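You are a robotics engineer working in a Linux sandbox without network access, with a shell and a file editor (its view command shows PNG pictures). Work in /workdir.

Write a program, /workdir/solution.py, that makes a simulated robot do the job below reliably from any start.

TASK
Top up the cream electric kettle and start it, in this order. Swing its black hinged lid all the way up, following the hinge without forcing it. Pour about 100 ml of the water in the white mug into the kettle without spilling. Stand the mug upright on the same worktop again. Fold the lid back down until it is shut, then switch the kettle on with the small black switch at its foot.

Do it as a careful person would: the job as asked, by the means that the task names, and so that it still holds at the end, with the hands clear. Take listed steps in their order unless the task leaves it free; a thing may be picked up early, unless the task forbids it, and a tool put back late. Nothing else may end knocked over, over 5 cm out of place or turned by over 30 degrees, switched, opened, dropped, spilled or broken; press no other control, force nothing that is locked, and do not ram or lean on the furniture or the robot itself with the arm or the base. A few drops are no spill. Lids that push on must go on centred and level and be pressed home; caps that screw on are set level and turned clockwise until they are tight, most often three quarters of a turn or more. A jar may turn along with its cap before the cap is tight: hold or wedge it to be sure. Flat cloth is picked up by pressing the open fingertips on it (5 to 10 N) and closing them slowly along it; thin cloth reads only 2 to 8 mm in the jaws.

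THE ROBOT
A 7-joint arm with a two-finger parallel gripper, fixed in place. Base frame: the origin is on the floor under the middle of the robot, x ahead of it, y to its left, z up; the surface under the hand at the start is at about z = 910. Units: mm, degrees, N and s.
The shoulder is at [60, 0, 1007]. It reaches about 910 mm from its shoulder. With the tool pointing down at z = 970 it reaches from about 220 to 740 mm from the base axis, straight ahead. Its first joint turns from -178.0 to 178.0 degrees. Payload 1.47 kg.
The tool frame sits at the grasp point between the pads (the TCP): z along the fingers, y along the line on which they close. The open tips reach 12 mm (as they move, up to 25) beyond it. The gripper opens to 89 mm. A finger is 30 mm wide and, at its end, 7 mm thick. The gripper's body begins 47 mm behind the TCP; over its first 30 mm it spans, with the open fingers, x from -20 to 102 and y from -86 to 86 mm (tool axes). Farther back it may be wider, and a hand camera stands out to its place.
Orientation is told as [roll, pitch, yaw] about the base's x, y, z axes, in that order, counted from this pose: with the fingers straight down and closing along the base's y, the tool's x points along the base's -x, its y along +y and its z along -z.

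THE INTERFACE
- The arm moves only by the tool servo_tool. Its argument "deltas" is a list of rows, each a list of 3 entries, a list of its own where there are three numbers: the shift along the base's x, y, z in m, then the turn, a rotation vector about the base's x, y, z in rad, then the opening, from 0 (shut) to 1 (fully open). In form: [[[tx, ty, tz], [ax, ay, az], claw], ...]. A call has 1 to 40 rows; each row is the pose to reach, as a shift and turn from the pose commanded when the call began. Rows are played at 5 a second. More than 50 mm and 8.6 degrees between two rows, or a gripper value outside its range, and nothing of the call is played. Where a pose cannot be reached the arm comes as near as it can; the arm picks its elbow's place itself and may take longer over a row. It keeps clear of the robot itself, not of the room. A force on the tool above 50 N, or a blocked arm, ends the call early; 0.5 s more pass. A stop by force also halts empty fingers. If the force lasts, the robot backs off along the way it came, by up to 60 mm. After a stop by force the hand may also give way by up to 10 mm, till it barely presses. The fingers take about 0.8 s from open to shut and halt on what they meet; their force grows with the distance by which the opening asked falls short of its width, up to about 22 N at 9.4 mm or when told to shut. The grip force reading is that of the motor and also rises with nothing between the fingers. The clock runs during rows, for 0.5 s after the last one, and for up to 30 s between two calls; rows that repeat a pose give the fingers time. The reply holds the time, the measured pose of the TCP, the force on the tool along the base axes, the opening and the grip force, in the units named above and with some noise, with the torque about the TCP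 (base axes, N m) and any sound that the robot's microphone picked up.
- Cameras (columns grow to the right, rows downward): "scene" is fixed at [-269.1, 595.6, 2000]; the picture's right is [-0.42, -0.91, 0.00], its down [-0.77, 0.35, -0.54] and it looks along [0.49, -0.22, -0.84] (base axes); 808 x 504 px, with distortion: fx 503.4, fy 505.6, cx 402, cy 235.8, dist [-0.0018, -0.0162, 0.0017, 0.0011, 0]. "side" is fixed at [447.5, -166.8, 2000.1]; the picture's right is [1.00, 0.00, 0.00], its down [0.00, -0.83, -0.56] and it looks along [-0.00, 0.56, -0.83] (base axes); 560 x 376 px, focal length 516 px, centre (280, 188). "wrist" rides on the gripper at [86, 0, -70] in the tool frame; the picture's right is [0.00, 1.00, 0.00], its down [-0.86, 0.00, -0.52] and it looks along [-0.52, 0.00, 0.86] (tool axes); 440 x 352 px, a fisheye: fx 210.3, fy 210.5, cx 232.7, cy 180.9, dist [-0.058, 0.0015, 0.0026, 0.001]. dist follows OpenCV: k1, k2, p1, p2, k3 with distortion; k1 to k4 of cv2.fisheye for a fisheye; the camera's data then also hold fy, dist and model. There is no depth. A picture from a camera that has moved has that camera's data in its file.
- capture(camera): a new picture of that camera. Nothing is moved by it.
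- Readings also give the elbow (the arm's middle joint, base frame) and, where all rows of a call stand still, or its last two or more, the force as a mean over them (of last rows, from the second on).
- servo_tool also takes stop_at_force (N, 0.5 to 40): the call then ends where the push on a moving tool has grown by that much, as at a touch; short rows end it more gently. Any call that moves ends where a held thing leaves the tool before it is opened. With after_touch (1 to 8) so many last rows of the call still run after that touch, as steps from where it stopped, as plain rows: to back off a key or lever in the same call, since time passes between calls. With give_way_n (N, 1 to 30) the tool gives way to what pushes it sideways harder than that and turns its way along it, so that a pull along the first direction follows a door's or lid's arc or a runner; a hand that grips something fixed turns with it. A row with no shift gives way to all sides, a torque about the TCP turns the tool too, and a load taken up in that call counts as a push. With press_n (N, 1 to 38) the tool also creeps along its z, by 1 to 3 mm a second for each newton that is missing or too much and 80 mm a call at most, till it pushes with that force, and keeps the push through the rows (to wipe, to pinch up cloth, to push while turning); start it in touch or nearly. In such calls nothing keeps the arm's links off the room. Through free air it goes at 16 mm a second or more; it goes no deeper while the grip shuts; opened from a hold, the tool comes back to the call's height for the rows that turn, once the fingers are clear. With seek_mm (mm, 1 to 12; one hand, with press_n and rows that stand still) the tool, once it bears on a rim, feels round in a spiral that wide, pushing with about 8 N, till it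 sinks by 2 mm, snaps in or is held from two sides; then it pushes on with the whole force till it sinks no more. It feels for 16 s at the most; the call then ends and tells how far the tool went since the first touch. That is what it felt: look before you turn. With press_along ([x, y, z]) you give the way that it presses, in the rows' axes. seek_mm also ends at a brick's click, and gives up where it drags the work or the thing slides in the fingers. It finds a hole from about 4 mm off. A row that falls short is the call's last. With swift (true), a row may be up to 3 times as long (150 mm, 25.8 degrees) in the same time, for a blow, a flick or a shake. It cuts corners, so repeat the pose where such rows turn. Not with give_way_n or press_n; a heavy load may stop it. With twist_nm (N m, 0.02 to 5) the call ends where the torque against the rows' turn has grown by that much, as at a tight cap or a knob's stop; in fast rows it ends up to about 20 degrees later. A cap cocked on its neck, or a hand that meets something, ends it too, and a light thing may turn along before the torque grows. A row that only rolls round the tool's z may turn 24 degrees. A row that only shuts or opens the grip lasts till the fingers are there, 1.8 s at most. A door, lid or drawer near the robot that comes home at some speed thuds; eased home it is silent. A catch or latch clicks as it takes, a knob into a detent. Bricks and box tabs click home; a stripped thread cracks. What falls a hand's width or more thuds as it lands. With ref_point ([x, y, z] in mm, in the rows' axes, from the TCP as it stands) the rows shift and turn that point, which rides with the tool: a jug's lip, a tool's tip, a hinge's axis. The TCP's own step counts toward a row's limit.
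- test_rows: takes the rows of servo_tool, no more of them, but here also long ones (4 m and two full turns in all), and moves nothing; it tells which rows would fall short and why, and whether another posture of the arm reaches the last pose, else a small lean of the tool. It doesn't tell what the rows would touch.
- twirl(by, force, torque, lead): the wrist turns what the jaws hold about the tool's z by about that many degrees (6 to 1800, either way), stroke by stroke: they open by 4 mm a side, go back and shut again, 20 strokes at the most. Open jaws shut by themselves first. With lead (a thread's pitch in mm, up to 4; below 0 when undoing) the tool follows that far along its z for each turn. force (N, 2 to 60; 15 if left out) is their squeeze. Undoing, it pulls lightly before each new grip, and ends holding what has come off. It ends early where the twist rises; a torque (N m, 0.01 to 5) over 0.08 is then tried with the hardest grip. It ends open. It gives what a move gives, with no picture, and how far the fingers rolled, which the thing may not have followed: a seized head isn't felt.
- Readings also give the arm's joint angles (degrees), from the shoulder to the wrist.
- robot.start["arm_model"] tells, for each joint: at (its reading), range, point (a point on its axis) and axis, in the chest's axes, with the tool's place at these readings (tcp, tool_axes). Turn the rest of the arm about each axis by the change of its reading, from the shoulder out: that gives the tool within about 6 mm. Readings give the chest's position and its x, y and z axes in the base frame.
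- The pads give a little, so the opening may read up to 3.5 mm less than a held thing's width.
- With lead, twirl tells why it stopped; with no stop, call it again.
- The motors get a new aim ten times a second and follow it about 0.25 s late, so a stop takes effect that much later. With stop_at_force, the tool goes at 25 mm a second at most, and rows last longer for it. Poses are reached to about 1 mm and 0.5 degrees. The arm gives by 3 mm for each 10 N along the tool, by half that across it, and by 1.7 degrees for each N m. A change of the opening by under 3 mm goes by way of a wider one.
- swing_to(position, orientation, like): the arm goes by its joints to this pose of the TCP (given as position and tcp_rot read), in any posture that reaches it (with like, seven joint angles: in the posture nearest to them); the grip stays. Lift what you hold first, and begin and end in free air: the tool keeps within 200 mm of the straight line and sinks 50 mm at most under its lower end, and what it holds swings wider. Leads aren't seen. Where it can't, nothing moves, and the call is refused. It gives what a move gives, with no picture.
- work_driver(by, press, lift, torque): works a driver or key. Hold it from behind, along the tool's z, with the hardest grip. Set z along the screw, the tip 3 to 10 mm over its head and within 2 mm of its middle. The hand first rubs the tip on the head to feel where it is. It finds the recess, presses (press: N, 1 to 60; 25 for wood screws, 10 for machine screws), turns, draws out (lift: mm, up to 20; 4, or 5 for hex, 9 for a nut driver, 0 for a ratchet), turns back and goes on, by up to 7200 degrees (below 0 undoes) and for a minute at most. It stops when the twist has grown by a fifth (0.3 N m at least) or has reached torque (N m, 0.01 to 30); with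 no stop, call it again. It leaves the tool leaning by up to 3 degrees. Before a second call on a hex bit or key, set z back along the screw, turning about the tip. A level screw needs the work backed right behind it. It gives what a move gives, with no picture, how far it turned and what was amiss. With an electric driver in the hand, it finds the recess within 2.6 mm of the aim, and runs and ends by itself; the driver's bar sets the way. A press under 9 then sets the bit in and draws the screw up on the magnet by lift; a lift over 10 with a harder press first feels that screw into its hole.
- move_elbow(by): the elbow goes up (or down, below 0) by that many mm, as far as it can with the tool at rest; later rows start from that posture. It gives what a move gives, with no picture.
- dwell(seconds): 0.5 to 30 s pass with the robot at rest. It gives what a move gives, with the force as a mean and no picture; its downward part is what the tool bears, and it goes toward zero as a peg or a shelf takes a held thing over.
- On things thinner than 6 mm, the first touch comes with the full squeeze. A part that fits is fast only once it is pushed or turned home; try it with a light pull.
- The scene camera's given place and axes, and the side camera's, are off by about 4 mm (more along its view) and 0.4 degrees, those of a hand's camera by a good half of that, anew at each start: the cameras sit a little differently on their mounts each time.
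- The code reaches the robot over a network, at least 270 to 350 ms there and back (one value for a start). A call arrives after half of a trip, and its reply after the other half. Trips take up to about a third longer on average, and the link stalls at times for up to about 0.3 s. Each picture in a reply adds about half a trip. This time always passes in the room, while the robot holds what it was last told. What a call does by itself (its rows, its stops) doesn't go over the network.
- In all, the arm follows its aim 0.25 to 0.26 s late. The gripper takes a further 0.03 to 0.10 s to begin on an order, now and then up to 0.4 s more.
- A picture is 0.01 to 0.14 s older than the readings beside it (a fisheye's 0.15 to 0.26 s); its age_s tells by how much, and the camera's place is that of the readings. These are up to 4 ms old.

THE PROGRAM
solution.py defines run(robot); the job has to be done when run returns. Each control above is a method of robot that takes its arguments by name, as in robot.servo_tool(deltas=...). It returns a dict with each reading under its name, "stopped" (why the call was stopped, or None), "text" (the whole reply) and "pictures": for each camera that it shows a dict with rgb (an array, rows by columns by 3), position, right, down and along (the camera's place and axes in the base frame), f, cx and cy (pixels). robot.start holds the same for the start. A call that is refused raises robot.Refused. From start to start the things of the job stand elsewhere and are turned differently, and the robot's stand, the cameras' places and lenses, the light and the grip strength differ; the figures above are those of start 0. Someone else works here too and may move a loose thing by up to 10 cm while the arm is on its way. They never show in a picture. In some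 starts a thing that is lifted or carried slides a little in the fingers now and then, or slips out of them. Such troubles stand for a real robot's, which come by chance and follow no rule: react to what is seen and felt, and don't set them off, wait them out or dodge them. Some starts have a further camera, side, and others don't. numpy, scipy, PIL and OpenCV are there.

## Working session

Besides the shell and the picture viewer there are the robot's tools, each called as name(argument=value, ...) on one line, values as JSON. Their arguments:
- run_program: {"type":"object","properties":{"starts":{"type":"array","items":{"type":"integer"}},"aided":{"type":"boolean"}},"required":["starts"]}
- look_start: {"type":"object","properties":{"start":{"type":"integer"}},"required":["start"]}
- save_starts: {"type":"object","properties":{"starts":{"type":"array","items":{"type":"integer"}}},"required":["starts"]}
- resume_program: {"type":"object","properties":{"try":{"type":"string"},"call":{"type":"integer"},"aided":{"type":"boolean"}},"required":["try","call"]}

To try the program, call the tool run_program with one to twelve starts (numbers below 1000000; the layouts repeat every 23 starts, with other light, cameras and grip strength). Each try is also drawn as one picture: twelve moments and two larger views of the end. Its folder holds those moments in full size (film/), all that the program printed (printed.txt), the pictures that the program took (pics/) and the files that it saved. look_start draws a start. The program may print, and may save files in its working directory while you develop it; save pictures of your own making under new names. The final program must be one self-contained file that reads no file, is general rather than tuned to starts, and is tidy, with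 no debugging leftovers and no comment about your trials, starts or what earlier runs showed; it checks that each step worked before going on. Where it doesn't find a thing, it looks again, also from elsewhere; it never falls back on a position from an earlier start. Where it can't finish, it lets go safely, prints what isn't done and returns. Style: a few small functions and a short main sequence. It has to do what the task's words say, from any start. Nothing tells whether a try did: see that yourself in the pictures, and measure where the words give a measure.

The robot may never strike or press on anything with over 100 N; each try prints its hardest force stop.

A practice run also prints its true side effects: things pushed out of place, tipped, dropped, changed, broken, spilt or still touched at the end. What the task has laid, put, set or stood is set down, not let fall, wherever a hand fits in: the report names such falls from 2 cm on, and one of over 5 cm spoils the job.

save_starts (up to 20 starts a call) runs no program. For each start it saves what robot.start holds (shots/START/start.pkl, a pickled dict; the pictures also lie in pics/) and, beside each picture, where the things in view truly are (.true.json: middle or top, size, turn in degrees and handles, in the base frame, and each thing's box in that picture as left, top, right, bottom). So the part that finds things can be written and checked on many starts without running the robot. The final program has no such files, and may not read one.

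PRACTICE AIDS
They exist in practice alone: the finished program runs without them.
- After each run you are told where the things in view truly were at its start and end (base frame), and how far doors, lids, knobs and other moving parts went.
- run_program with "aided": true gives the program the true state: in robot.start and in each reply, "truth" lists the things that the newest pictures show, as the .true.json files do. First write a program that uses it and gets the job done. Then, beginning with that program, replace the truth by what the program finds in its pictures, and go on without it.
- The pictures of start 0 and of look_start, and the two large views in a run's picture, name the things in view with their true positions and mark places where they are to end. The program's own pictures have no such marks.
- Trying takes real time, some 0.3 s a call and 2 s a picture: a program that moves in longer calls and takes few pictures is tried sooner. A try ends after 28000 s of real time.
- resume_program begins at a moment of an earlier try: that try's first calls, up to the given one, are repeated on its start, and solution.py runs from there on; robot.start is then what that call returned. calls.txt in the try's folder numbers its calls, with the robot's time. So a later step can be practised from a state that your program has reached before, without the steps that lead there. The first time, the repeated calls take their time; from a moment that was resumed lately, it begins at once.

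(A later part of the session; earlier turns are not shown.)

run_program(starts=[1,6,20,9], aided=true)

```text
start 1: the program ran to its end; ended at 200 s after 85 calls; force stops 0; side effects: none; picture: runs/017_start1/film.png
truly, at the start (base frame, mm): kettle lid middle [534.0, 499.0, 1125.0], turned to -0.0 degrees (shut 0.0, open 82.0); white mug middle [319.0, 284.0, 957.0], turned 100.0 degrees; kettle middle [554.0, 479.0, 1024.0], turned -45.0 degrees; right wash counter worktop top [396.0, 506.0, 910.0], turned -45.0 degrees; kettle switch middle [503.0, 393.0, 948.0], turned to 0.0 degrees (shut 0.0, open 14.0)
truly, at the end (base frame, mm): kettle lid middle [535.0, 497.0, 1125.0], turned to -0.0 degrees (shut 0.0, open 82.0); white mug middle [378.0, 405.0, 957.0], turned 30.0 degrees; kettle middle [554.0, 477.0, 1024.0], turned -46.0 degrees; right wash counter worktop top [396.0, 506.0, 910.0], turned -45.0 degrees; kettle switch middle [502.0, 393.0, 939.0], turned to 14.0 degrees (shut 0.0, open 14.0); teaspoon middle [445.0, 191.0, 917.0], turned 45.0 degrees; striped dish cloth middle [172.0, 495.0, 911.0]; kettle base middle [531.0, 501.0, 921.0], turned -45.0 degrees
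truly, parts that move: kettle lid turns from 0 (shut) to 82 (open) degrees: -0 at the start, -0 to 82 on the way, -0 at the end; kettle switch turns from 0 (shut) to 14 (open) degrees: 0 at the start, 0 to 14 on the way, 14 at the end; top wash counter drawer slides from 0 (shut) to 475 (open) mm: 0 at the start, 0 to 0 on the way, 0 at the end; second wash counter drawer slides from 0 (shut) to 475 (open) mm: 0 at the start, 0 to 0 on the way, 0 at the end

start 6: the program ran to its end; ended at 208 s after 84 calls; force stops 0; side effects: none; picture: runs/017_start6/film.png
truly, at the start (base frame, mm): kettle lid middle [535.0, 428.0, 1125.0], turned to -0.0 degrees (shut 0.0, open 82.0); white mug middle [427.0, 217.0, 957.0], turned -139.0 degrees; kettle middle [554.0, 408.0, 1024.0], turned -45.0 degrees; right wash counter worktop top [396.0, 435.0, 910.0], turned -45.0 degrees; kettle switch middle [503.0, 322.0, 948.0], turned to 0.0 degrees (shut 0.0, open 14.0)
truly, at the end (base frame, mm): kettle lid middle [534.0, 428.0, 1125.0], turned to -0.0 degrees (shut 0.0, open 82.0); white mug middle [373.0, 334.0, 957.0], turned 24.0 degrees; kettle middle [553.0, 407.0, 1024.0], turned -46.0 degrees; right wash counter worktop top [396.0, 435.0, 910.0], turned -45.0 degrees; kettle switch middle [501.0, 324.0, 938.0], turned to 14.0 degrees (shut 0.0, open 14.0); teaspoon middle [445.0, 120.0, 917.0], turned 45.0 degrees; striped dish cloth middle [172.0, 424.0, 911.0]; kettle base middle [532.0, 430.0, 921.0], turned -45.0 degrees
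truly, parts that move: kettle lid turns from 0 (shut) to 82 (open) degrees: -0 at the start, -0 to 82 on the way, -0 at the end; kettle switch turns from 0 (shut) to 14 (open) degrees: 0 at the start, 0 to 14 on the way, 14 at the end

start 20: the program ran to its end; ended at 215 s after 88 calls; force stops 0; side effects: none; picture: runs/017_start20/film.png
truly, at the start (base frame, mm): kettle lid middle [570.0, 463.0, 1125.0], turned to -0.0 degrees (shut 0.0, open 82.0); white mug middle [409.0, 375.0, 957.0], turned -112.0 degrees; kettle middle [589.0, 443.0, 1024.0], turned -45.0 degrees; right wash counter worktop top [432.0, 471.0, 910.0], turned -45.0 degrees; kettle switch middle [538.0, 358.0, 948.0], turned to 0.0 degrees (shut 0.0, open 14.0)
truly, at the end (base frame, mm): kettle lid middle [570.0, 464.0, 1125.0], turned to -0.0 degrees (shut 0.0, open 82.0); white mug middle [411.0, 370.0, 957.0], turned 23.0 degrees; kettle middle [590.0, 444.0, 1024.0], turned -45.0 degrees; right wash counter worktop top [432.0, 471.0, 910.0], turned -45.0 degrees; kettle switch middle [539.0, 359.0, 939.0], turned to 14.0 degrees (shut 0.0, open 14.0); teaspoon middle [481.0, 156.0, 917.0], turned 45.0 degrees; kettle base middle [567.0, 466.0, 921.0], turned -45.0 degrees; striped dish cloth middle [207.0, 460.0, 911.0]
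truly, parts that move: kettle lid turns from 0 (shut) to 82 (open) degrees: -0 at the start, -0 to 82 on the way, -0 at the end; kettle switch turns from 0 (shut) to 14 (open) degrees: 0 at the start, 0 to 14 on the way, 14 at the end

start 9: the program ran to its end; ended at 209 s after 87 calls; force stops 0; side effects: none; picture: runs/017_start9/film.png
truly, at the start (base frame, mm): kettle lid middle [731.0, 24.0, 1125.0], turned to -0.0 degrees (shut 0.0, open 82.0); white mug middle [405.0, 54.0, 957.0], turned 128.0 degrees; kettle middle [730.0, -4.0, 1024.0], turned -90.0 degrees; right wash counter worktop top [638.0, 127.0, 910.0], turned -90.0 degrees; kettle switch middle [633.0, -28.0, 948.0], turned to 0.0 degrees (shut 0.0, open 14.0)
truly, at the end (base frame, mm): kettle lid middle [730.0, 24.0, 1125.0], turned to -0.0 degrees (shut 0.0, open 82.0); white mug middle [552.0, 75.0, 957.0], turned -17.0 degrees; kettle middle [729.0, -4.0, 1024.0], turned -91.0 degrees; right wash counter worktop top [638.0, 127.0, 910.0], turned -90.0 degrees; kettle switch middle [633.0, -26.0, 939.0], turned to 14.0 degrees (shut 0.0, open 14.0); teaspoon middle [450.0, -130.0, 917.0], turned 0.0 degrees; striped dish cloth middle [472.0, 278.0, 911.0]; kettle base middle [730.0, 28.0, 921.0], turned -90.0 degrees
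truly, parts that move: kettle lid turns from 0 (shut) to 82 (open) degrees: -0 at the start, -0 to 81.9 on the way, -0 at the end; kettle switch turns from 0 (shut) to 14 (open) degrees: 0 at the start, 0 to 14 on the way, 14 at the end; top wash counter drawer slides from 0 (shut) to 475 (open) mm: 0 at the start, 0 to 0 on the way, 0 at the end; second wash counter drawer slides from 0 (shut) to 475 (open) mm: 0 at the start, 0 to 0 on the way, 0 at the end
```

```bash
cd /workdir; ls runs/017_start1; cut -c1-210 runs/017_start1/log.txt
```

```text
calls.txt
film
film.png
log.txt
pics
printed.txt
solution.py
views.pkl
#0 __init__ 0.0 e [0.0 0.0 0.0] q 81 -25 -35 66 -20 133 -145 F -0.5 0.0 0.0 T 0.01 0.02 0.05 w 88.6 
#1 get_ready 1.3 e [0.0 -0.1 0.0] q 81 -25 -35 66 -20 133 -145 F -0.03 -0.23 -0.02 T 0.0 0.02 0.03 w 88.6 
     spot_kettle -> ([530.0 506.0 910.0 -43.4] 0.54)
#2 get_ready/swing 6.4 e [-0.1 -0.4 0.2] q 48 -33 0 114 -1 57 2 F -0.4 -0.3 0.4 T 0.01 -0.02 0.0 w 88.6 
#3 get_ready/load 7.7 e [0.0 -0.4 0.1] q 48 -33 0 114 -1 57 1 F -0.05 0.1 -0.18 T 0.01 0.0 -0.02 w 88.6 
#4 look wrist  MUG [322.1 266.3 910.0] 100.0 in tool [-250.4 -2.4 209.3] {'tilt': 0, 'foot_top_z': [910.0, 1005.0]} KET [531.7 501.3 910.0] -45.0
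     camera_error -> ([0.9 -1.8 0.9] 0.53)
#5 swing_lid/find_kettle 9.4 e [0.0 -0.4 0.1] q 48 -33 0 114 -1 57 1 F 0.47 0.06 -0.01 T 0.01 0.0 0.01 w 88.6 
#6 look wrist  MUG [322.1 266.3 910.0] 100.0 in tool [-250.4 -2.4 209.3] {'tilt': 0, 'foot_top_z': [910.0, 1005.0]} KET [531.7 501.3 910.0] -45.0
     fit_kettle -> ([530.4 500.6 910.1 -45.1] 0.30)
#7 look_at_lid/look_from 12.6 e [0.8 0.8 1.1] q 58 -9 -11 115 18 17 -22 F -0.6 -0.7 -0.3 T 0.02 -0.03 0.0 w 44.2 
#8 look wrist  MUG [322.1 266.3 910.0] 100.0 in tool [-332.8 -34.9 -50.4] {'tilt': 0, 'foot_top_z': [910.0, 1005.0]} KET [531.7 501.3 910.0] -45.0
     fit_kettle -> ([530.8 501.5 912.0 -45.2] 0.32)
     lid_angle -> 0.00
#9 swing_lid/carry_knob 15.2 e [-0.8 0.5 0.1] q 59 3 -11 108 26 14 -28 F 0.1 0.1 0.1 T -0.01 0.01 -0.02 w 44.2 
#10 swing_lid/carry_knob 17.6 e [0.4 -0.6 -0.1] q 58 7 -10 104 29 13 -31 F 0.7 -0.2 -0.2 T 0.03 0.02 0.0 w 44.2 
#11 carry_knob/grip 19.2 e [0.5 -0.7 0.1] q 59 7 -10 104 29 13 -31 F 0.16 0.04 0.01 T 0.0 0.0 0.02 w 26.3 
#12 carry_knob/grip 20.7 e [1.0 -0.9 0.3] q 59 7 -10 104 29 13 -30 F 0.66 -0.64 0.19 T -0.05 -0.02 -0.01 w 23.4 
#13 swing_lid/carry_knob 28.1 e [0.3 1.2 -1.1] q 37 13 -12 100 113 59 -41 F -0.4 -0.1 -8.7 T -0.25 -0.14 0.03 w 23.4 
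#14 carry_knob/grip 29.7 e [0.0 0.3 1.4] q 37 13 -12 100 113 59 -41 F -0.06 0.26 -2.66 T -0.01 0.01 0.02 w 44.6 
#15 swing_lid/carry_knob 31.3 e [1.0 0.3 -0.1] q 35 10 -13 105 112 62 -41 F 0.1 0.3 -0.1 T -0.01 0.01 0.0 w 44.6 
     carry_knob -> 82.00
#16 look_at_lid/look_from 32.8 e [-0.7 -0.9 -2.6] q 32 3 -16 113 108 67 -43 F 0.3 -0.6 0.3 T -0.01 0.0 0.0 w 44.6 
#17 look wrist  MUG [322.1 266.3 910.0] 100.0 in tool [-274.4 177.1 -131.0] {'tilt': 0, 'foot_top_z': [910.0, 1005.0]} KET [531.7 501.3 910.0] -45.0
     fit_kettle -> ([533.4 500.5 911.5 -45.5] 0.25)
     lid_angle -> 82.00
#18 find_mug/look_from 36.7 e [0.5 -1.9 -1.2] q 20 -36 17 114 16 59 -9 F 0.2 0.1 0.9 T 0.02 -0.03 -0.04 w 88.7 
#19 look wrist  MUG [322.1 266.3 910.0] 100.0 in tool [-249.2 2.0 210.6] {'tilt': 0, 'foot_top_z': [910.0, 1005.0]} KET [531.7 501.3 910.0] -45.0
     spot_mug -> ([319.1 269.2 911.5 47.5] 0.88)
#20 find_mug/look_from 39.9 e [-0.5 -2.9 0.2] q 29 -53 26 138 20 73 0 F -0.4 1.5 0.5 T -0.01 -0.01 -0.01 w 88.7 
#21 look wrist  MUG [322.1 266.3 910.0] 100.0 in tool [37.2 97.9 153.9] {'tilt': 0, 'foot_top_z': [910.0, 1005.0]} KET [531.7 501.3 910.0] -45.0
#22 find_mug/look_from 42.6 e [1.5 -1.3 -0.8] q 21 -44 0 139 8 69 -27 F 0.5 -0.7 -1.1 T 0.02 -0.03 -0.01 w 88.7 
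#23 look wrist  MUG [322.1 266.3 910.0] 100.0 in tool [35.3 -122.4 152.1] {'tilt': 0, 'foot_top_z': [910.0, 1005.0]} KET [531.7 501.3 910.0] -45.0
#24 find_mug/look_from 44.7 e [1.3 1.9 -3.0] q 27 -53 13 147 16 61 -14 F -0.6 0.2 -0.2 T -0.03 0.0 -0.03 w 88.7 
#25 look wrist  MUG [322.1 266.3 910.0] 100.0 in tool [1.6 -10.3 134.8] {'tilt': 0, 'foot_top_z': [910.0, 1005.0]} KET [531.7 501.3 910.0] -45.0
     fit_mug -> ([321.6 267.0 911.5 46.0] 0.56)
     handle_yaw -> (99 0.38)
#26 shift_mug/look_from 48.1 e [0.3 1.6 1.2] q 24 -21 18 125 7 76 -20 F -0.7 0.8 0.0 T 0.0 -0.03 0.01 w 88.7 
#27 look wrist  MUG [322.1 266.3 910.0] 100.0 in tool [11.7 -10.3 83.7] {'tilt': 0, 'foot_top_z': [910.0, 1005.0]} KET [531.7 501.3 910.0] -45.0
     fit_mug -> ([321.2 267.8 911.5 46.0] 0.39)
#28 ready_mug/shift_mug 51.8 e [-0.1 0.6 -0.5] q 25 -20 19 133 7 66 -20 F -0.3 -0.8 -0.1 T 0.04 0.01 0.0 w 88.7 
#29 take_mug/grip 53.4 e [0.1 0.5 -0.1] q 25 -20 19 133 7 66 -20 F 0.21 -0.22 -0.03 T 0.0 0.01 0.01 w 79.2 
#30 shift_mug/take_mug 55.2 e [0.8 -0.0 -1.0] q 25 -21 18 131 7 69 -20 F -0.2 -0.5 -4.1 T -0.03 0.01 0.01 w 79.2 
#31 ready_mug/shift_mug 61.5 e [0.7 -1.0 -0.1] q 30 4 24 107 -2 70 70 F -0.2 0.0 -4.3 T 0.0 -0.01 0.0 w 79.2 
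#32 shift_mug/stand_mug 65.8 e [-0.3 -0.1 5.9] q 30 4 24 109 -2 67 70 F 0.0 -1.5 -2.1 T 0.04 0.04 0.04 w 79.2 stopped in row 17: the force on the tool changed by as much as was asked; the commanded pose now lie
#33 stand_mug/grip 67.2 e [-0.5 -0.7 0.1] q 30 4 24 109 -2 67 70 F -0.22 -0.31 -0.51 T 0.01 -0.03 -0.01 w 88.6 
#34 ready_mug/shift_mug 69.4 e [0.3 0.4 0.5] q 30 4 24 93 -2 84 70 F 0.0 -0.7 -0.1 T -0.02 0.0 0.01 w 88.6 
#35 ready_mug/shift_mug 72.0 e [0.5 0.5 0.1] q 28 3 26 94 -1 83 9 F 0.5 0.0 0.8 T 0.01 0.0 0.0 w 88.6 
#36 find_mug/look_from 73.9 e [-2.5 0.6 1.7] q 35 -26 29 123 10 62 6 F 0.3 0.2 -0.4 T 0.01 -0.03 -0.01 w 88.6 
#37 look wrist  MUG [354.7 396.4 910.0] 25.0 in tool [40.7 120.5 156.0] {'tilt': 0, 'foot_top_z': [910.0, 1005.0]} KET [531.7 501.3 910.0] -45.0
#38 find_mug/look_from 76.6 e [1.0 -2.5 1.7] q 28 -22 7 123 10 62 -22 F 0.4 -0.3 0.3 T 0.01 -0.01 0.01 w 88.6 
#39 look wrist  MUG [354.7 396.4 910.0] 25.0 in tool [40.7 -103.8 157.0] {'tilt': 0, 'foot_top_z': [910.0, 1005.0]} KET [531.7 501.3 910.0] -45.0
#40 find_mug/look_from 78.6 e [-1.0 -1.9 0.5] q 32 -28 18 132 12 50 -9 F -0.4 0.8 0.4 T 0.0 0.0 0.0 w 88.6 
#41 look wrist  MUG [354.7 396.4 910.0] 25.0 in tool [9.3 7.4 142.0] {'tilt': 0, 'foot_top_z': [910.0, 1005.0]} KET [531.7 501.3 910.0] -45.0
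     fit_mug -> ([354.0 396.3 911.5 46.8] 0.54)
     handle_yaw -> (24 0.43)
#42 lift_mug/look_from 84.8 e [0.4 0.8 1.7] q 48 -18 30 136 -55 56 -75 F 1.0 0.6 0.4 T 0.0 0.0 0.0 w 88.6 
#43 look wrist  MUG [354.7 396.4 910.0] 25.0 in tool [7.4 6.1 114.0] {'tilt': 0, 'foot_top_z': [910.0, 1005.0]} KET [531.7 501.3 910.0] -45.0
#44 lift_mug 89.5 e [0.7 0.0 1.4] q 42 -8 27 136 -68 48 -68 F -0.3 0.8 0.5 T -0.03 0.0 -0.05 w 88.6 
#45 take_mug/settle 90.7 e [-0.3 -0.1 0.8] q 42 -8 27 136 -68 48 -68 F 0.6 0.4 -0.1 T -0.01 0.03 0.02 w 88.6 
#46 take_mug/grip 92.3 e [-1.0 -0.3 -0.5] q 42 -8 27 136 -68 48 -67 F -0.05 0.07 0.09 T -0.03 -0.01 0.02 w 78.0 
#47 lift_mug/take_mug 94.2 e [-0.5 0.7 -0.1] q 43 -10 26 135 -65 49 -71 F 0.7 -0.1 -3.9 T 0.01 0.03 0.02 w 78.0 
#48 look wrist  MUG [354.8 397.1 928.0] 26.0 in tool [5.5 6.7 33.8] {'tilt': 0, 'foot_top_z': [928.0, 1023.0]} KET [531.7 501.3 910.0] -45.0
#49 lift_mug 98.3 e [0.1 0.1 -1.2] q 45 -18 23 117 -47 61 -99 F -1.0 0.2 -4.5 T 0.0 0.04 -0.01 w 78.0 
     tilt_leaving -> 54.89
#50 pour 104.1 e [0.1 -0.5 -1.5] q 40 22 25 71 -48 56 -62 F 0.1 0.3 -4.5 T -0.11 0.06 0.0 w 76.9 
#51 look wrist  MUG [517.1 570.4 1133.0] 5.0 in tool [9.7 7.2 38.6] {'tilt': 48, 'foot_top_z': [1119.0, 1241.0]} KET [531.7 501.3 910.0] -45.0
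#52 pour/load 115.4 e [-0.0 -0.5 -1.4] q 40 22 25 71 -48 56 -62 F -0.04 0.02 -4.32 T -0.09 0.06 0.03 w 76.9 
     tilt_leaving -> 73.57
#53 pour 118.8 e [-2.0 -1.6 -2.5] q 39 22 26 71 -48 56 -62 F -0.4 0.3 -3.7 T -0.09 0.03 0.01 w 76.9 
#54 pour/load 120.6 e [-1.9 -1.6 -2.3] q 39 22 26 71 -48 56 -62 F -0.01 -0.08 -3.44 T -0.13 0.04 -0.01 w 76.9 
#55 pour/load 131.4 e [-1.9 -1.6 -2.3] q 39 22 26 71 -48 56 -62 F 0.03 -0.05 -3.33 T -0.08 0.04 -0.01 w 76.9 
     pour -> 100.92
#56 put_mug_back 138.0 e [1.0 -0.2 -0.1] q 40 -10 28 135 -64 48 -72 F 0.6 0.7 -3.6 T -0.01 0.1 -0.01 w 77.5 
#57 put_mug_back/stand_mug 140.1 e [-0.7 0.0 23.9] q 40 -10 29 135 -65 48 -72 F -0.3 0.5 -1.5 T -0.04 0.08 -0.02 w 77.5 stopped in row 6: the force on the tool changed by as much as was asked; the commanded pos
#58 stand_mug/grip 141.5 e [0.2 -0.2 0.0] q 40 -10 29 135 -65 48 -71 F -0.23 0.1 -0.26 T -0.04 0.01 -0.05 w 88.9 
#59 put_mug_back/leave_mug 143.9 e [0.2 0.5 0.5] q 46 -20 31 135 -52 56 -78 F -0.2 0.8 -0.4 T 0.01 0.0 -0.02 w 88.9 
#60 put_mug_back/leave_mug 149.6 e [-0.1 0.0 0.3] q 42 3 14 85 -1 92 12 F -0.2 0.7 0.2 T 0.02 0.03 0.0 w 88.9 
#61 swing_lid/find_kettle 151.8 e [1.9 -0.4 0.7] q 41 -33 5 113 2 58 2 F -0.2 -0.2 0.5 T -0.03 0.0 0.01 w 88.9 
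#62 look wrist  MUG [362.4 396.0 910.0] 30.0 in tool [-156.5 -40.3 296.6] {'tilt': 0, 'foot_top_z': [910.0, 1005.0]} KET [531.7 501.3 910.0] -45.0
     fit_kettle -> ([531.4 501.7 908.8 -45.3] 0.22)
#63 look_at_lid/look_from 155.7 e [1.1 0.5 0.4] q 66 6 -52 112 110 71 -41 F -0.4 -0.4 -0.7 T 0.01 0.01 0.0 w 44.5 
#64 look wrist  MUG [362.4 396.0 910.0] 30.0 in tool [-247.0 192.9 -0.2] {'tilt': 0, 'foot_top_z': [910.0, 1005.0]} KET [531.7 501.3 910.0] -45.0
     fit_kettle -> ([533.2 500.6 911.2 -45.6] 0.25)
     lid_angle -> 83.00
#65 swing_lid/carry_knob 158.2 e [1.2 -0.3 -1.5] q 69 15 -52 104 117 68 -39 F -0.5 0.2 -1.0 T 0.01 0.0 -0.04 w 44.5 
#66 swing_lid/carry_knob 160.6 e [0.6 0.4 -1.0] q 68 18 -50 101 119 67 -38 F -0.4 -0.2 0.6 T 0.0 0.0 -0.01 w 44.5 
#67 carry_knob/settle 161.8 e [0.4 0.1 -0.7] q 69 18 -50 101 119 67 -37 F 0.9 0.2 0.7 T -0.02 0.01 0.01 w 44.5 
#68 carry_knob/grip 163.5 e [-0.4 -0.3 -0.3] q 69 18 -50 101 119 67 -37 F -0.06 0.06 -0.62 T -0.03 0.02 -0.02 w 26.5 
#69 carry_knob/grip 165.7 e [-0.2 0.3 -1.4] q 68 18 -50 101 119 67 -37 F -0.6 0.1 -0.49 T -0.02 -0.13 0.09 w 23.7 
#70 swing_lid/carry_knob 173.1 e [0.5 -3.5 7.8] q 107 15 -64 101 52 20 -45 F 0.8 -2.9 -2.8 T -0.05 0.01 0.06 w 23.7 
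#71 carry_knob/grip 175.9 e [0.4 -3.2 5.8] q 106 15 -64 101 52 20 -45 F 0.3 -0.2 -0.39 T 0.0 -0.06 0.04 w 44.9  |heard: click
#72 swing_lid/carry_knob 177.7 e [-1.5 0.7 1.5] q 120 7 -74 107 39 17 -36 F -0.4 0.1 0.3 T 0.02 0.02 -0.02 w 44.9 
     carry_knob -> 4.35
#73 look_at_lid/look_from 179.4 e [-0.8 -1.6 1.7] q 159 18 -122 110 58 31 -46 F -0.6 -0.7 0.4 T 0.02 0.02 -0.01 w 44.9 
#74 look wrist  MUG [362.4 396.0 910.0] 30.0 in tool [-270.6 -43.8 66.3] {'tilt': 0, 'foot_top_z': [910.0, 1005.0]} KET [532.1 499.7 910.0] -46.0
     fit_kettle -> ([530.8 499.4 910.6 -45.6] 0.27)
     lid_angle -> 1.50
#75 switch_on/find_kettle 182.1 e [1.0 2.7 -0.8] q 173 43 -150 112 37 67 -23 F 0.1 0.9 -0.6 T 0.0 -0.04 0.01 w 88.6 
#76 look wrist  MUG [362.4 396.0 910.0] 30.0 in tool [-154.6 -35.8 295.3] {'tilt': 0, 'foot_top_z': [910.0, 1005.0]} KET [532.1 499.7 910.0] -46.0
     fit_kettle -> ([530.7 498.8 910.2 -45.8] 0.29)
#77 switch_on/look_from 184.9 e [-1.5 0.5 -1.8] q 147 22 -131 119 60 63 -80 F 0.5 0.3 -0.3 T 0.02 0.02 0.01 w 0.2 
#78 look wrist  MUG [362.4 396.0 910.0] 30.0 in tool [-49.6 -119.1 157.3] {'tilt': 0, 'foot_top_z': [910.0, 1005.0]} KET [532.1 499.7 910.0] -46.0
     fit_kettle -> ([532.1 498.6 907.9 -45.9] 0.29)
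#79 switch_on 188.2 e [-0.7 -0.7 0.5] q 147 -10 -108 123 39 26 -69 F -1.4 -0.1 -0.2 T 0.02 -0.02 0.0 w 0.2 
#80 switch_on 190.0 e [-0.1 -0.5 0.7] q 148 -12 -109 124 37 23 -69 F 0.7 0.3 0.2 T 0.02 0.0 0.02 w 0.2 
#81 switch_on 192.4 e [0.3 -0.8 1.0] q 149 -13 -110 124 36 21 -69 F 0.2 -1.0 -0.4 T 0.02 0.01 -0.05 w 0.2  |heard: click
#82 switch_on 194.2 e [0.6 0.7 0.9] q 146 -8 -108 122 39 27 -69 F 0.0 0.0 -0.9 T 0.02 0.03 0.0 w 0.2 
#83 switch_on/look_from 196.4 e [1.7 0.2 0.5] q 143 23 -128 118 61 64 -80 F 0.0 0.7 0.3 T 0.01 0.02 0.0 w 0.2 
#84 look wrist  MUG [362.4 396.0 910.0] 30.0 in tool [-51.9 -122.8 158.1] {'tilt': 0, 'foot_top_z': [910.0, 1005.0]} KET [532.1 499.7 910.0] -46.0
     switch_glow -> 255.00
     switch_glow -> 47.11
#85 switch_on 200.1 e [-2.3 -0.5 0.9] q 106 78 -158 108 89 122 -44 F -0.7 -0.1 -0.4 T 0.01 0.01 -0.01 w 0.2 
```

View /workdir/runs/017_start1/film.png

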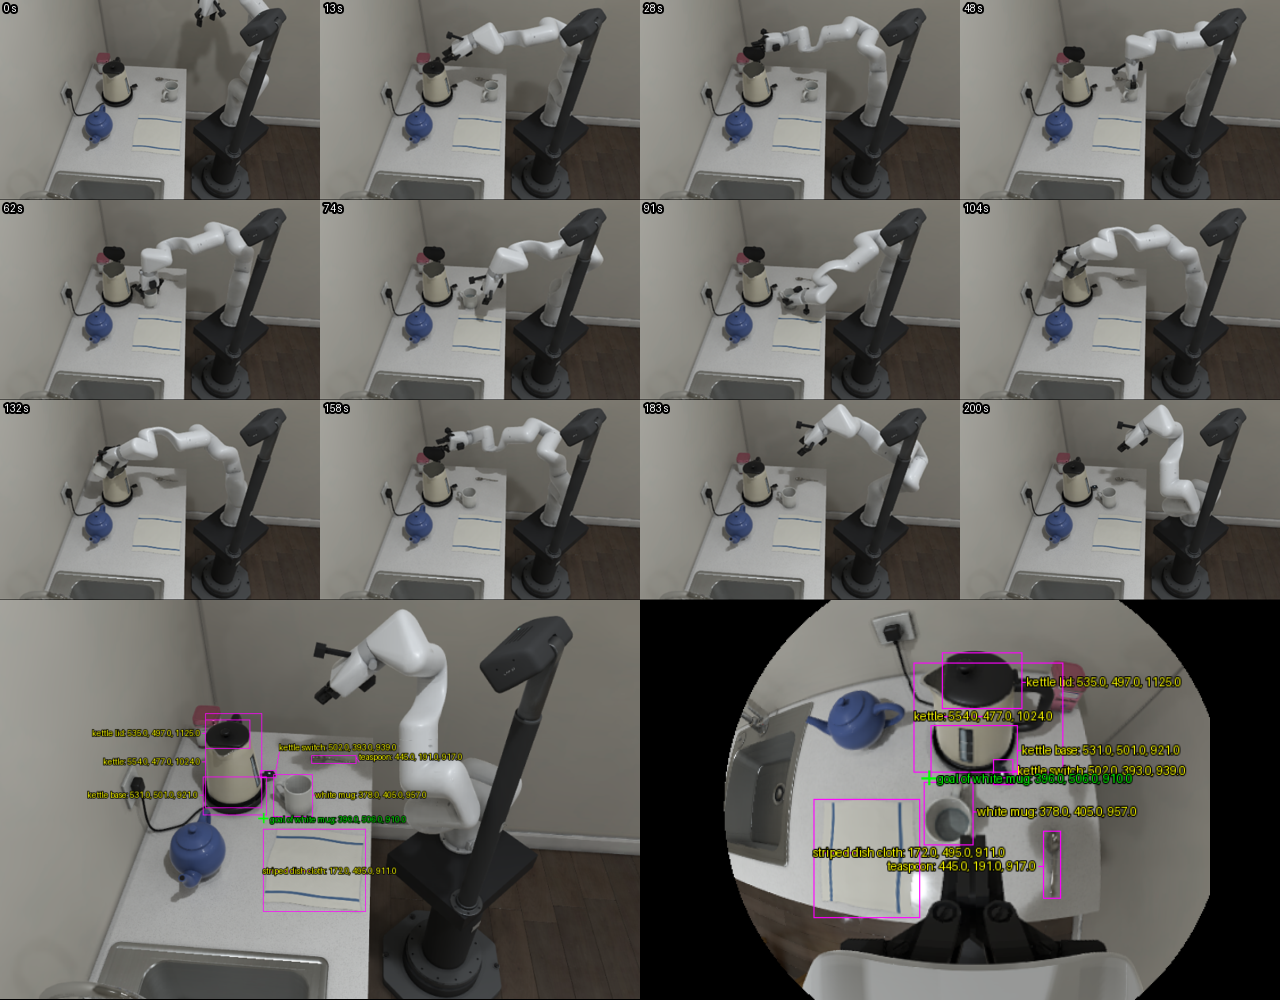

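```bash
cd /workdir; cat > dev/lg.sh <<'E'
# usage: lg.sh run pattern
sed -E "s/ KET .*//; s/'foot_top_z'/z/; s/: the force on the tool changed.*/ FORCE/; s/look wrist  //" runs/$1/log.txt | grep -E "$2" | cut -c1-${3:-170}
E
for s in 6 20 9; do echo == $s; sh dev/lg.sh 017_start$s "stand_mug |put_mug_back [0-9]|take_mug|pour|tilt': [1-9]|swing_lid/carry_knob.* w 2[0-9]|lid_angle|fit_mug|click"; tail -1 runs/017_start$s/log.txt; done
```

```text
== 6
     lid_angle -> 0.00
#13 swing_lid/carry_knob 28.0 e [0.3 0.0 -1.4] q 55 9 -40 107 111 70 -39 F 0.2 -0.4 -8.6 T -0.18 -0.15 -0.02 w 23.5 
     lid_angle -> 82.00
     fit_mug -> ([440.4 229.2 910.8 47.8] 0.56)
     fit_mug -> ([436.8 230.9 910.8 47.8] 0.38)
#29 take_mug/grip 56.8 e [0.2 0.1 0.3] q 8 -6 22 120 2 65 142 F 0.27 -0.23 0.19 T -0.01 0.02 0.01 w 77.4 
#30 shift_mug/take_mug 58.7 e [-0.1 0.3 0.8] q 8 -7 22 118 3 68 142 F 0.4 -0.5 -4.8 T -0.01 0.0 0.0 w 77.4 
#32 shift_mug/stand_mug 71.4 e [-0.0 -0.2 6.1] q 26 -7 21 121 3 65 -4 F 0.0 0.6 -2.1 T -0.02 0.06 -0.03 w 77.4 stopped in row 16 FORCE
     fit_mug -> ([356.0 326.6 910.8 48.9] 0.53)
#45 take_mug/grip 96.5 e [-0.2 0.4 0.9] q 44 -21 19 149 -68 41 -71 F 0.25 0.27 0.22 T 0.0 0.02 -0.01 w 78.5 
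#46 lift_mug/take_mug 98.4 e [-0.6 0.2 -0.2] q 45 -23 18 148 -65 42 -75 F 0.3 -0.4 -4.5 T -0.02 0.07 -0.02 w 78.5 
#49 pour 108.5 e [0.8 -0.6 1.1] q 39 7 15 89 -39 46 -67 F 0.6 0.3 -4.6 T -0.07 0.09 0.0 w 78.5 
#50 MUG [515.0 495.7 1139.0] 1.0 in tool [5.9 5.8 32.8] {'tilt': 48, z: [1122.0, 1251.0]}
#51 pour/load 119.8 e [0.1 -1.1 1.0] q 39 7 15 90 -39 45 -67 F -0.01 -0.05 -4.36 T -0.11 0.04 0.01 w 78.5 
#52 pour 123.3 e [0.6 0.1 1.1] q 38 8 16 89 -39 45 -67 F 0.0 -1.5 -3.9 T -0.07 0.03 0.04 w 78.5 
#53 pour/load 125.1 e [0.3 -0.0 1.0] q 38 8 16 89 -39 45 -67 F 0.06 -0.02 -3.38 T -0.07 0.03 0.01 w 78.5 
#54 pour/load 135.9 e [0.3 -0.0 1.0] q 38 8 16 89 -39 45 -67 F 0.02 0.05 -3.4 T -0.03 0.0 0.0 w 78.5 
     pour -> 97.86
#55 put_mug_back 142.6 e [-0.3 0.5 0.9] q 44 -24 19 148 -64 41 -76 F -0.1 -0.1 -3.2 T -0.02 0.04 0.0 w 78.5 
#56 put_mug_back/stand_mug 147.4 e [0.3 0.3 7.1] q 42 -22 20 149 -68 40 -71 F -0.4 0.8 -2.3 T -0.02 0.06 0.03 w 78.5 stopped in row 20 FORCE
     lid_angle -> 82.00
#68 swing_lid/carry_knob 179.7 e [-0.0 -0.8 5.1] q 99 -5 -54 115 27 11 -35 F -1.6 -4.4 0.9 T -0.15 -0.05 -0.07 w 23.6 
#69 carry_knob/grip 183.0 e [0.1 -1.2 4.6] q 99 -5 -54 115 25 12 -34 F 0.36 -0.04 -0.49 T -0.01 0.01 0.0 w 44.8  |heard: click
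     lid_angle -> 0.50
#80 switch_on 200.8 e [0.1 0.2 0.4] q 118 -29 -85 133 3 19 -52 F 1.1 0.9 -0.4 T 0.0 0.02 0.0 w 0.0  |heard: click
#84 switch_on 207.7 e [-0.2 0.9 1.5] q 58 -43 -9 119 -10 62 6 F -0.2 -1.3 -0.2 T 0.0 -0.05 0.02 w 0.0 
== 20
     lid_angle -> 0.00
#14 swing_lid/carry_knob 29.8 e [0.2 0.1 -2.1] q 34 17 -16 96 111 66 -38 F 1.6 -2.5 -3.3 T -0.26 -0.19 -0.03 w 23.7 
     lid_angle -> 82.00
     fit_mug -> ([416.4 393.5 911.2 45.3] 0.49)
     fit_mug -> ([417.3 391.1 911.2 45.3] 0.39)
#30 take_mug/settle 59.5 e [0.5 0.3 -1.3] q 27 12 23 101 -5 68 142 F -0.1 -0.1 0.1 T -0.02 0.01 0.03 w 88.6 
#31 take_mug/grip 61.2 e [-0.5 -0.0 -0.7] q 27 12 23 101 -5 68 142 F -0.2 -0.02 -0.04 T 0.02 0.01 0.01 w 78.2 
#32 shift_mug/take_mug 63.1 e [-1.4 -0.0 0.8] q 27 11 23 98 -4 71 142 F 0.1 0.5 -5.0 T 0.03 -0.04 0.0 w 78.2 
#34 shift_mug/stand_mug 74.1 e [-0.9 -0.3 5.1] q 23 4 25 110 -2 66 4 F 0.6 -0.5 -2.4 T -0.01 -0.03 -0.01 w 77.9 stopped in row 18 FORCE
     fit_mug -> ([394.1 362.5 911.2 45.8] 0.50)
#47 take_mug/settle 99.4 e [-0.8 0.3 0.7] q 33 -12 27 139 -71 39 -71 F 0.6 -0.2 1.0 T -0.03 0.0 0.02 w 89.1 
#48 take_mug/grip 101.1 e [1.2 0.3 1.2] q 33 -11 27 139 -71 39 -70 F -0.32 -0.74 0.2 T 0.0 -0.02 -0.01 w 78.9 
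#49 lift_mug/take_mug 103.0 e [0.5 0.5 1.5] q 33 -14 26 139 -68 40 -74 F 0.2 -1.0 -5.4 T -0.01 0.03 -0.04 w 78.9 
#52 pour 113.5 e [2.6 0.2 0.1] q 34 20 25 74 -45 51 -67 F -0.2 0.1 -4.5 T -0.14 0.05 0.01 w 78.9 
#53 MUG [552.0 533.0 1138.0] 0.0 in tool [7.7 5.1 32.0] {'tilt': 48, z: [1120.0, 1251.0]}
#54 pour/load 125.0 e [2.4 0.3 0.1] q 34 20 25 74 -45 51 -67 F 0.0 -0.01 -4.38 T -0.13 0.02 -0.01 w 78.9 
#55 pour 128.4 e [1.3 2.1 0.8] q 34 21 25 73 -45 52 -67 F 0.4 0.7 -3.0 T -0.04 0.01 -0.04 w 78.9 
#56 pour/load 130.3 e [1.2 2.2 0.8] q 34 21 25 73 -45 51 -67 F -0.17 0.0 -3.42 T -0.05 0.08 0.01 w 78.9 
#57 pour/load 141.2 e [1.2 2.2 0.8] q 34 21 25 73 -45 51 -67 F 0.05 0.01 -3.22 T -0.07 0.0 0.01 w 78.9 
     pour -> 118.25
#58 put_mug_back 147.9 e [1.6 0.1 -0.1] q 32 -14 28 138 -67 40 -76 F 0.0 -0.5 -2.9 T -0.03 0.04 -0.01 w 78.9 
#59 put_mug_back/stand_mug 152.7 e [1.6 1.0 7.5] q 31 -11 29 139 -71 39 -71 F -0.5 -0.4 -1.3 T 0.03 0.06 0.04 w 78.9 stopped in row 20 FORCE
     lid_angle -> 82.00
#72 swing_lid/carry_knob 186.4 e [-1.4 0.8 3.1] q 86 11 -46 101 50 20 -50 F -3.2 -0.6 3.4 T 0.06 0.15 0.14 w 23.5  |heard: click
     lid_angle -> 0.50
#84 switch_on 207.7 e [1.8 0.5 -0.4] q 139 -28 -103 121 8 22 -56 F 0.2 -0.6 0.0 T -0.02 -0.03 0.01 w 0.0  |heard: click
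#88 switch_on 214.7 e [1.1 0.0 1.3] q 64 -35 -15 114 -12 58 5 F 0.0 -0.2 -0.4 T 0.01 -0.03 0.0 w 0.0 
== 9
     lid_angle -> 0.00
#14 swing_lid/carry_knob 28.8 e [0.1 -1.2 -2.1] q -6 9 -14 104 113 59 -42 F -0.4 -0.3 -8.1 T -0.23 0.08 0.06 w 23.7 
     lid_angle -> 82.00
     fit_mug -> ([416.2 40.5 911.2 47.5] 0.60)
     fit_mug -> ([415.4 43.2 911.2 47.5] 0.37)
#30 take_mug/grip 56.3 e [-0.2 -0.7 0.7] q 2 -22 4 136 1 66 -81 F -0.06 -0.07 0.06 T 0.0 -0.03 0.01 w 78.8 
#31 shift_mug/take_mug 58.2 e [0.4 -2.0 -0.2] q 2 -23 4 134 1 69 -81 F -0.8 0.2 -4.0 T -0.01 -0.04 0.01 w 78.8 
#33 shift_mug/stand_mug 70.9 e [-0.1 -0.3 6.7] q 4 1 6 113 0 66 70 F -0.4 -0.5 -2.2 T -0.05 0.02 0.0 w 78.8 stopped in row 17 FORCE
     fit_mug -> ([532.3 79.2 911.2 48.1] 0.57)
#46 take_mug/settle 96.8 e [-0.4 -0.4 -0.5] q 22 -9 5 137 -69 52 -66 F 0.0 -1.0 0.2 T 0.01 -0.05 -0.03 w 88.9 
#47 take_mug/grip 98.8 e [-0.1 0.2 -0.6] q 22 -9 5 137 -69 52 -66 F -0.21 -0.08 0.22 T -0.01 0.0 0.0 w 77.7 
#48 lift_mug/take_mug 100.6 e [0.4 0.4 -1.1] q 22 -10 5 136 -67 54 -69 F 0.2 0.1 -3.5 T 0.05 0.03 0.0 w 77.7 
#51 pour 110.9 e [0.8 0.4 -1.4] q 13 17 1 76 -38 51 -64 F -0.4 -0.7 -4.4 T -0.02 0.09 0.02 w 77.7 
#52 MUG [765.6 86.0 1139.0] -42.0 in tool [4.5 7.2 32.0] {'tilt': 48, z: [1124.0, 1248.0]}
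#53 pour/load 122.2 e [0.8 0.6 -1.1] q 13 17 1 76 -38 51 -64 F 0.02 0.06 -4.3 T -0.05 0.1 0.0 w 77.7 
#54 pour 125.6 e [0.4 0.8 0.3] q 12 17 2 76 -38 51 -64 F 0.3 0.4 -3.2 T -0.02 0.11 0.0 w 77.7 
#55 pour/load 127.4 e [0.5 0.9 -0.2] q 12 17 2 76 -38 51 -64 F 0.15 0.03 -3.29 T -0.02 0.08 0.01 w 77.7 
#56 pour/load 138.2 e [0.5 0.7 -0.4] q 12 17 2 76 -38 51 -64 F -0.06 -0.03 -3.39 T -0.02 0.11 0.0 w 77.7 
     pour -> 92.76
#57 put_mug_back 144.8 e [1.1 -0.3 -1.2] q 23 -11 5 136 -66 54 -70 F 0.0 0.5 -3.2 T 0.01 0.05 0.02 w 77.7 
#58 put_mug_back/stand_mug 149.8 e [1.1 1.7 5.3] q 22 -9 5 137 -69 52 -66 F 0.6 -0.8 -2.0 T 0.0 0.05 -0.02 w 77.7 stopped in row 21 FORCE
     lid_angle -> 82.00
#71 swing_lid/carry_knob 182.1 e [-1.9 0.3 2.8] q 124 -7 -118 110 -1 10 -7 F 1.3 -1.4 -1.0 T 0.0 -0.01 -0.03 w 23.7  |heard: click
     lid_angle -> 0.50
#83 switch_on 202.1 e [0.2 0.5 -0.3] q 131 -3 -138 126 54 27 -81 F 0.0 0.4 0.6 T -0.02 0.01 -0.01 w 0.0  |heard: click
#87 switch_on 208.9 e [2.2 0.5 -3.6] q 127 48 -150 114 39 70 -25 F 0.1 -1.0 0.2 T 0.0 0.01 0.0 w 0.0 
```

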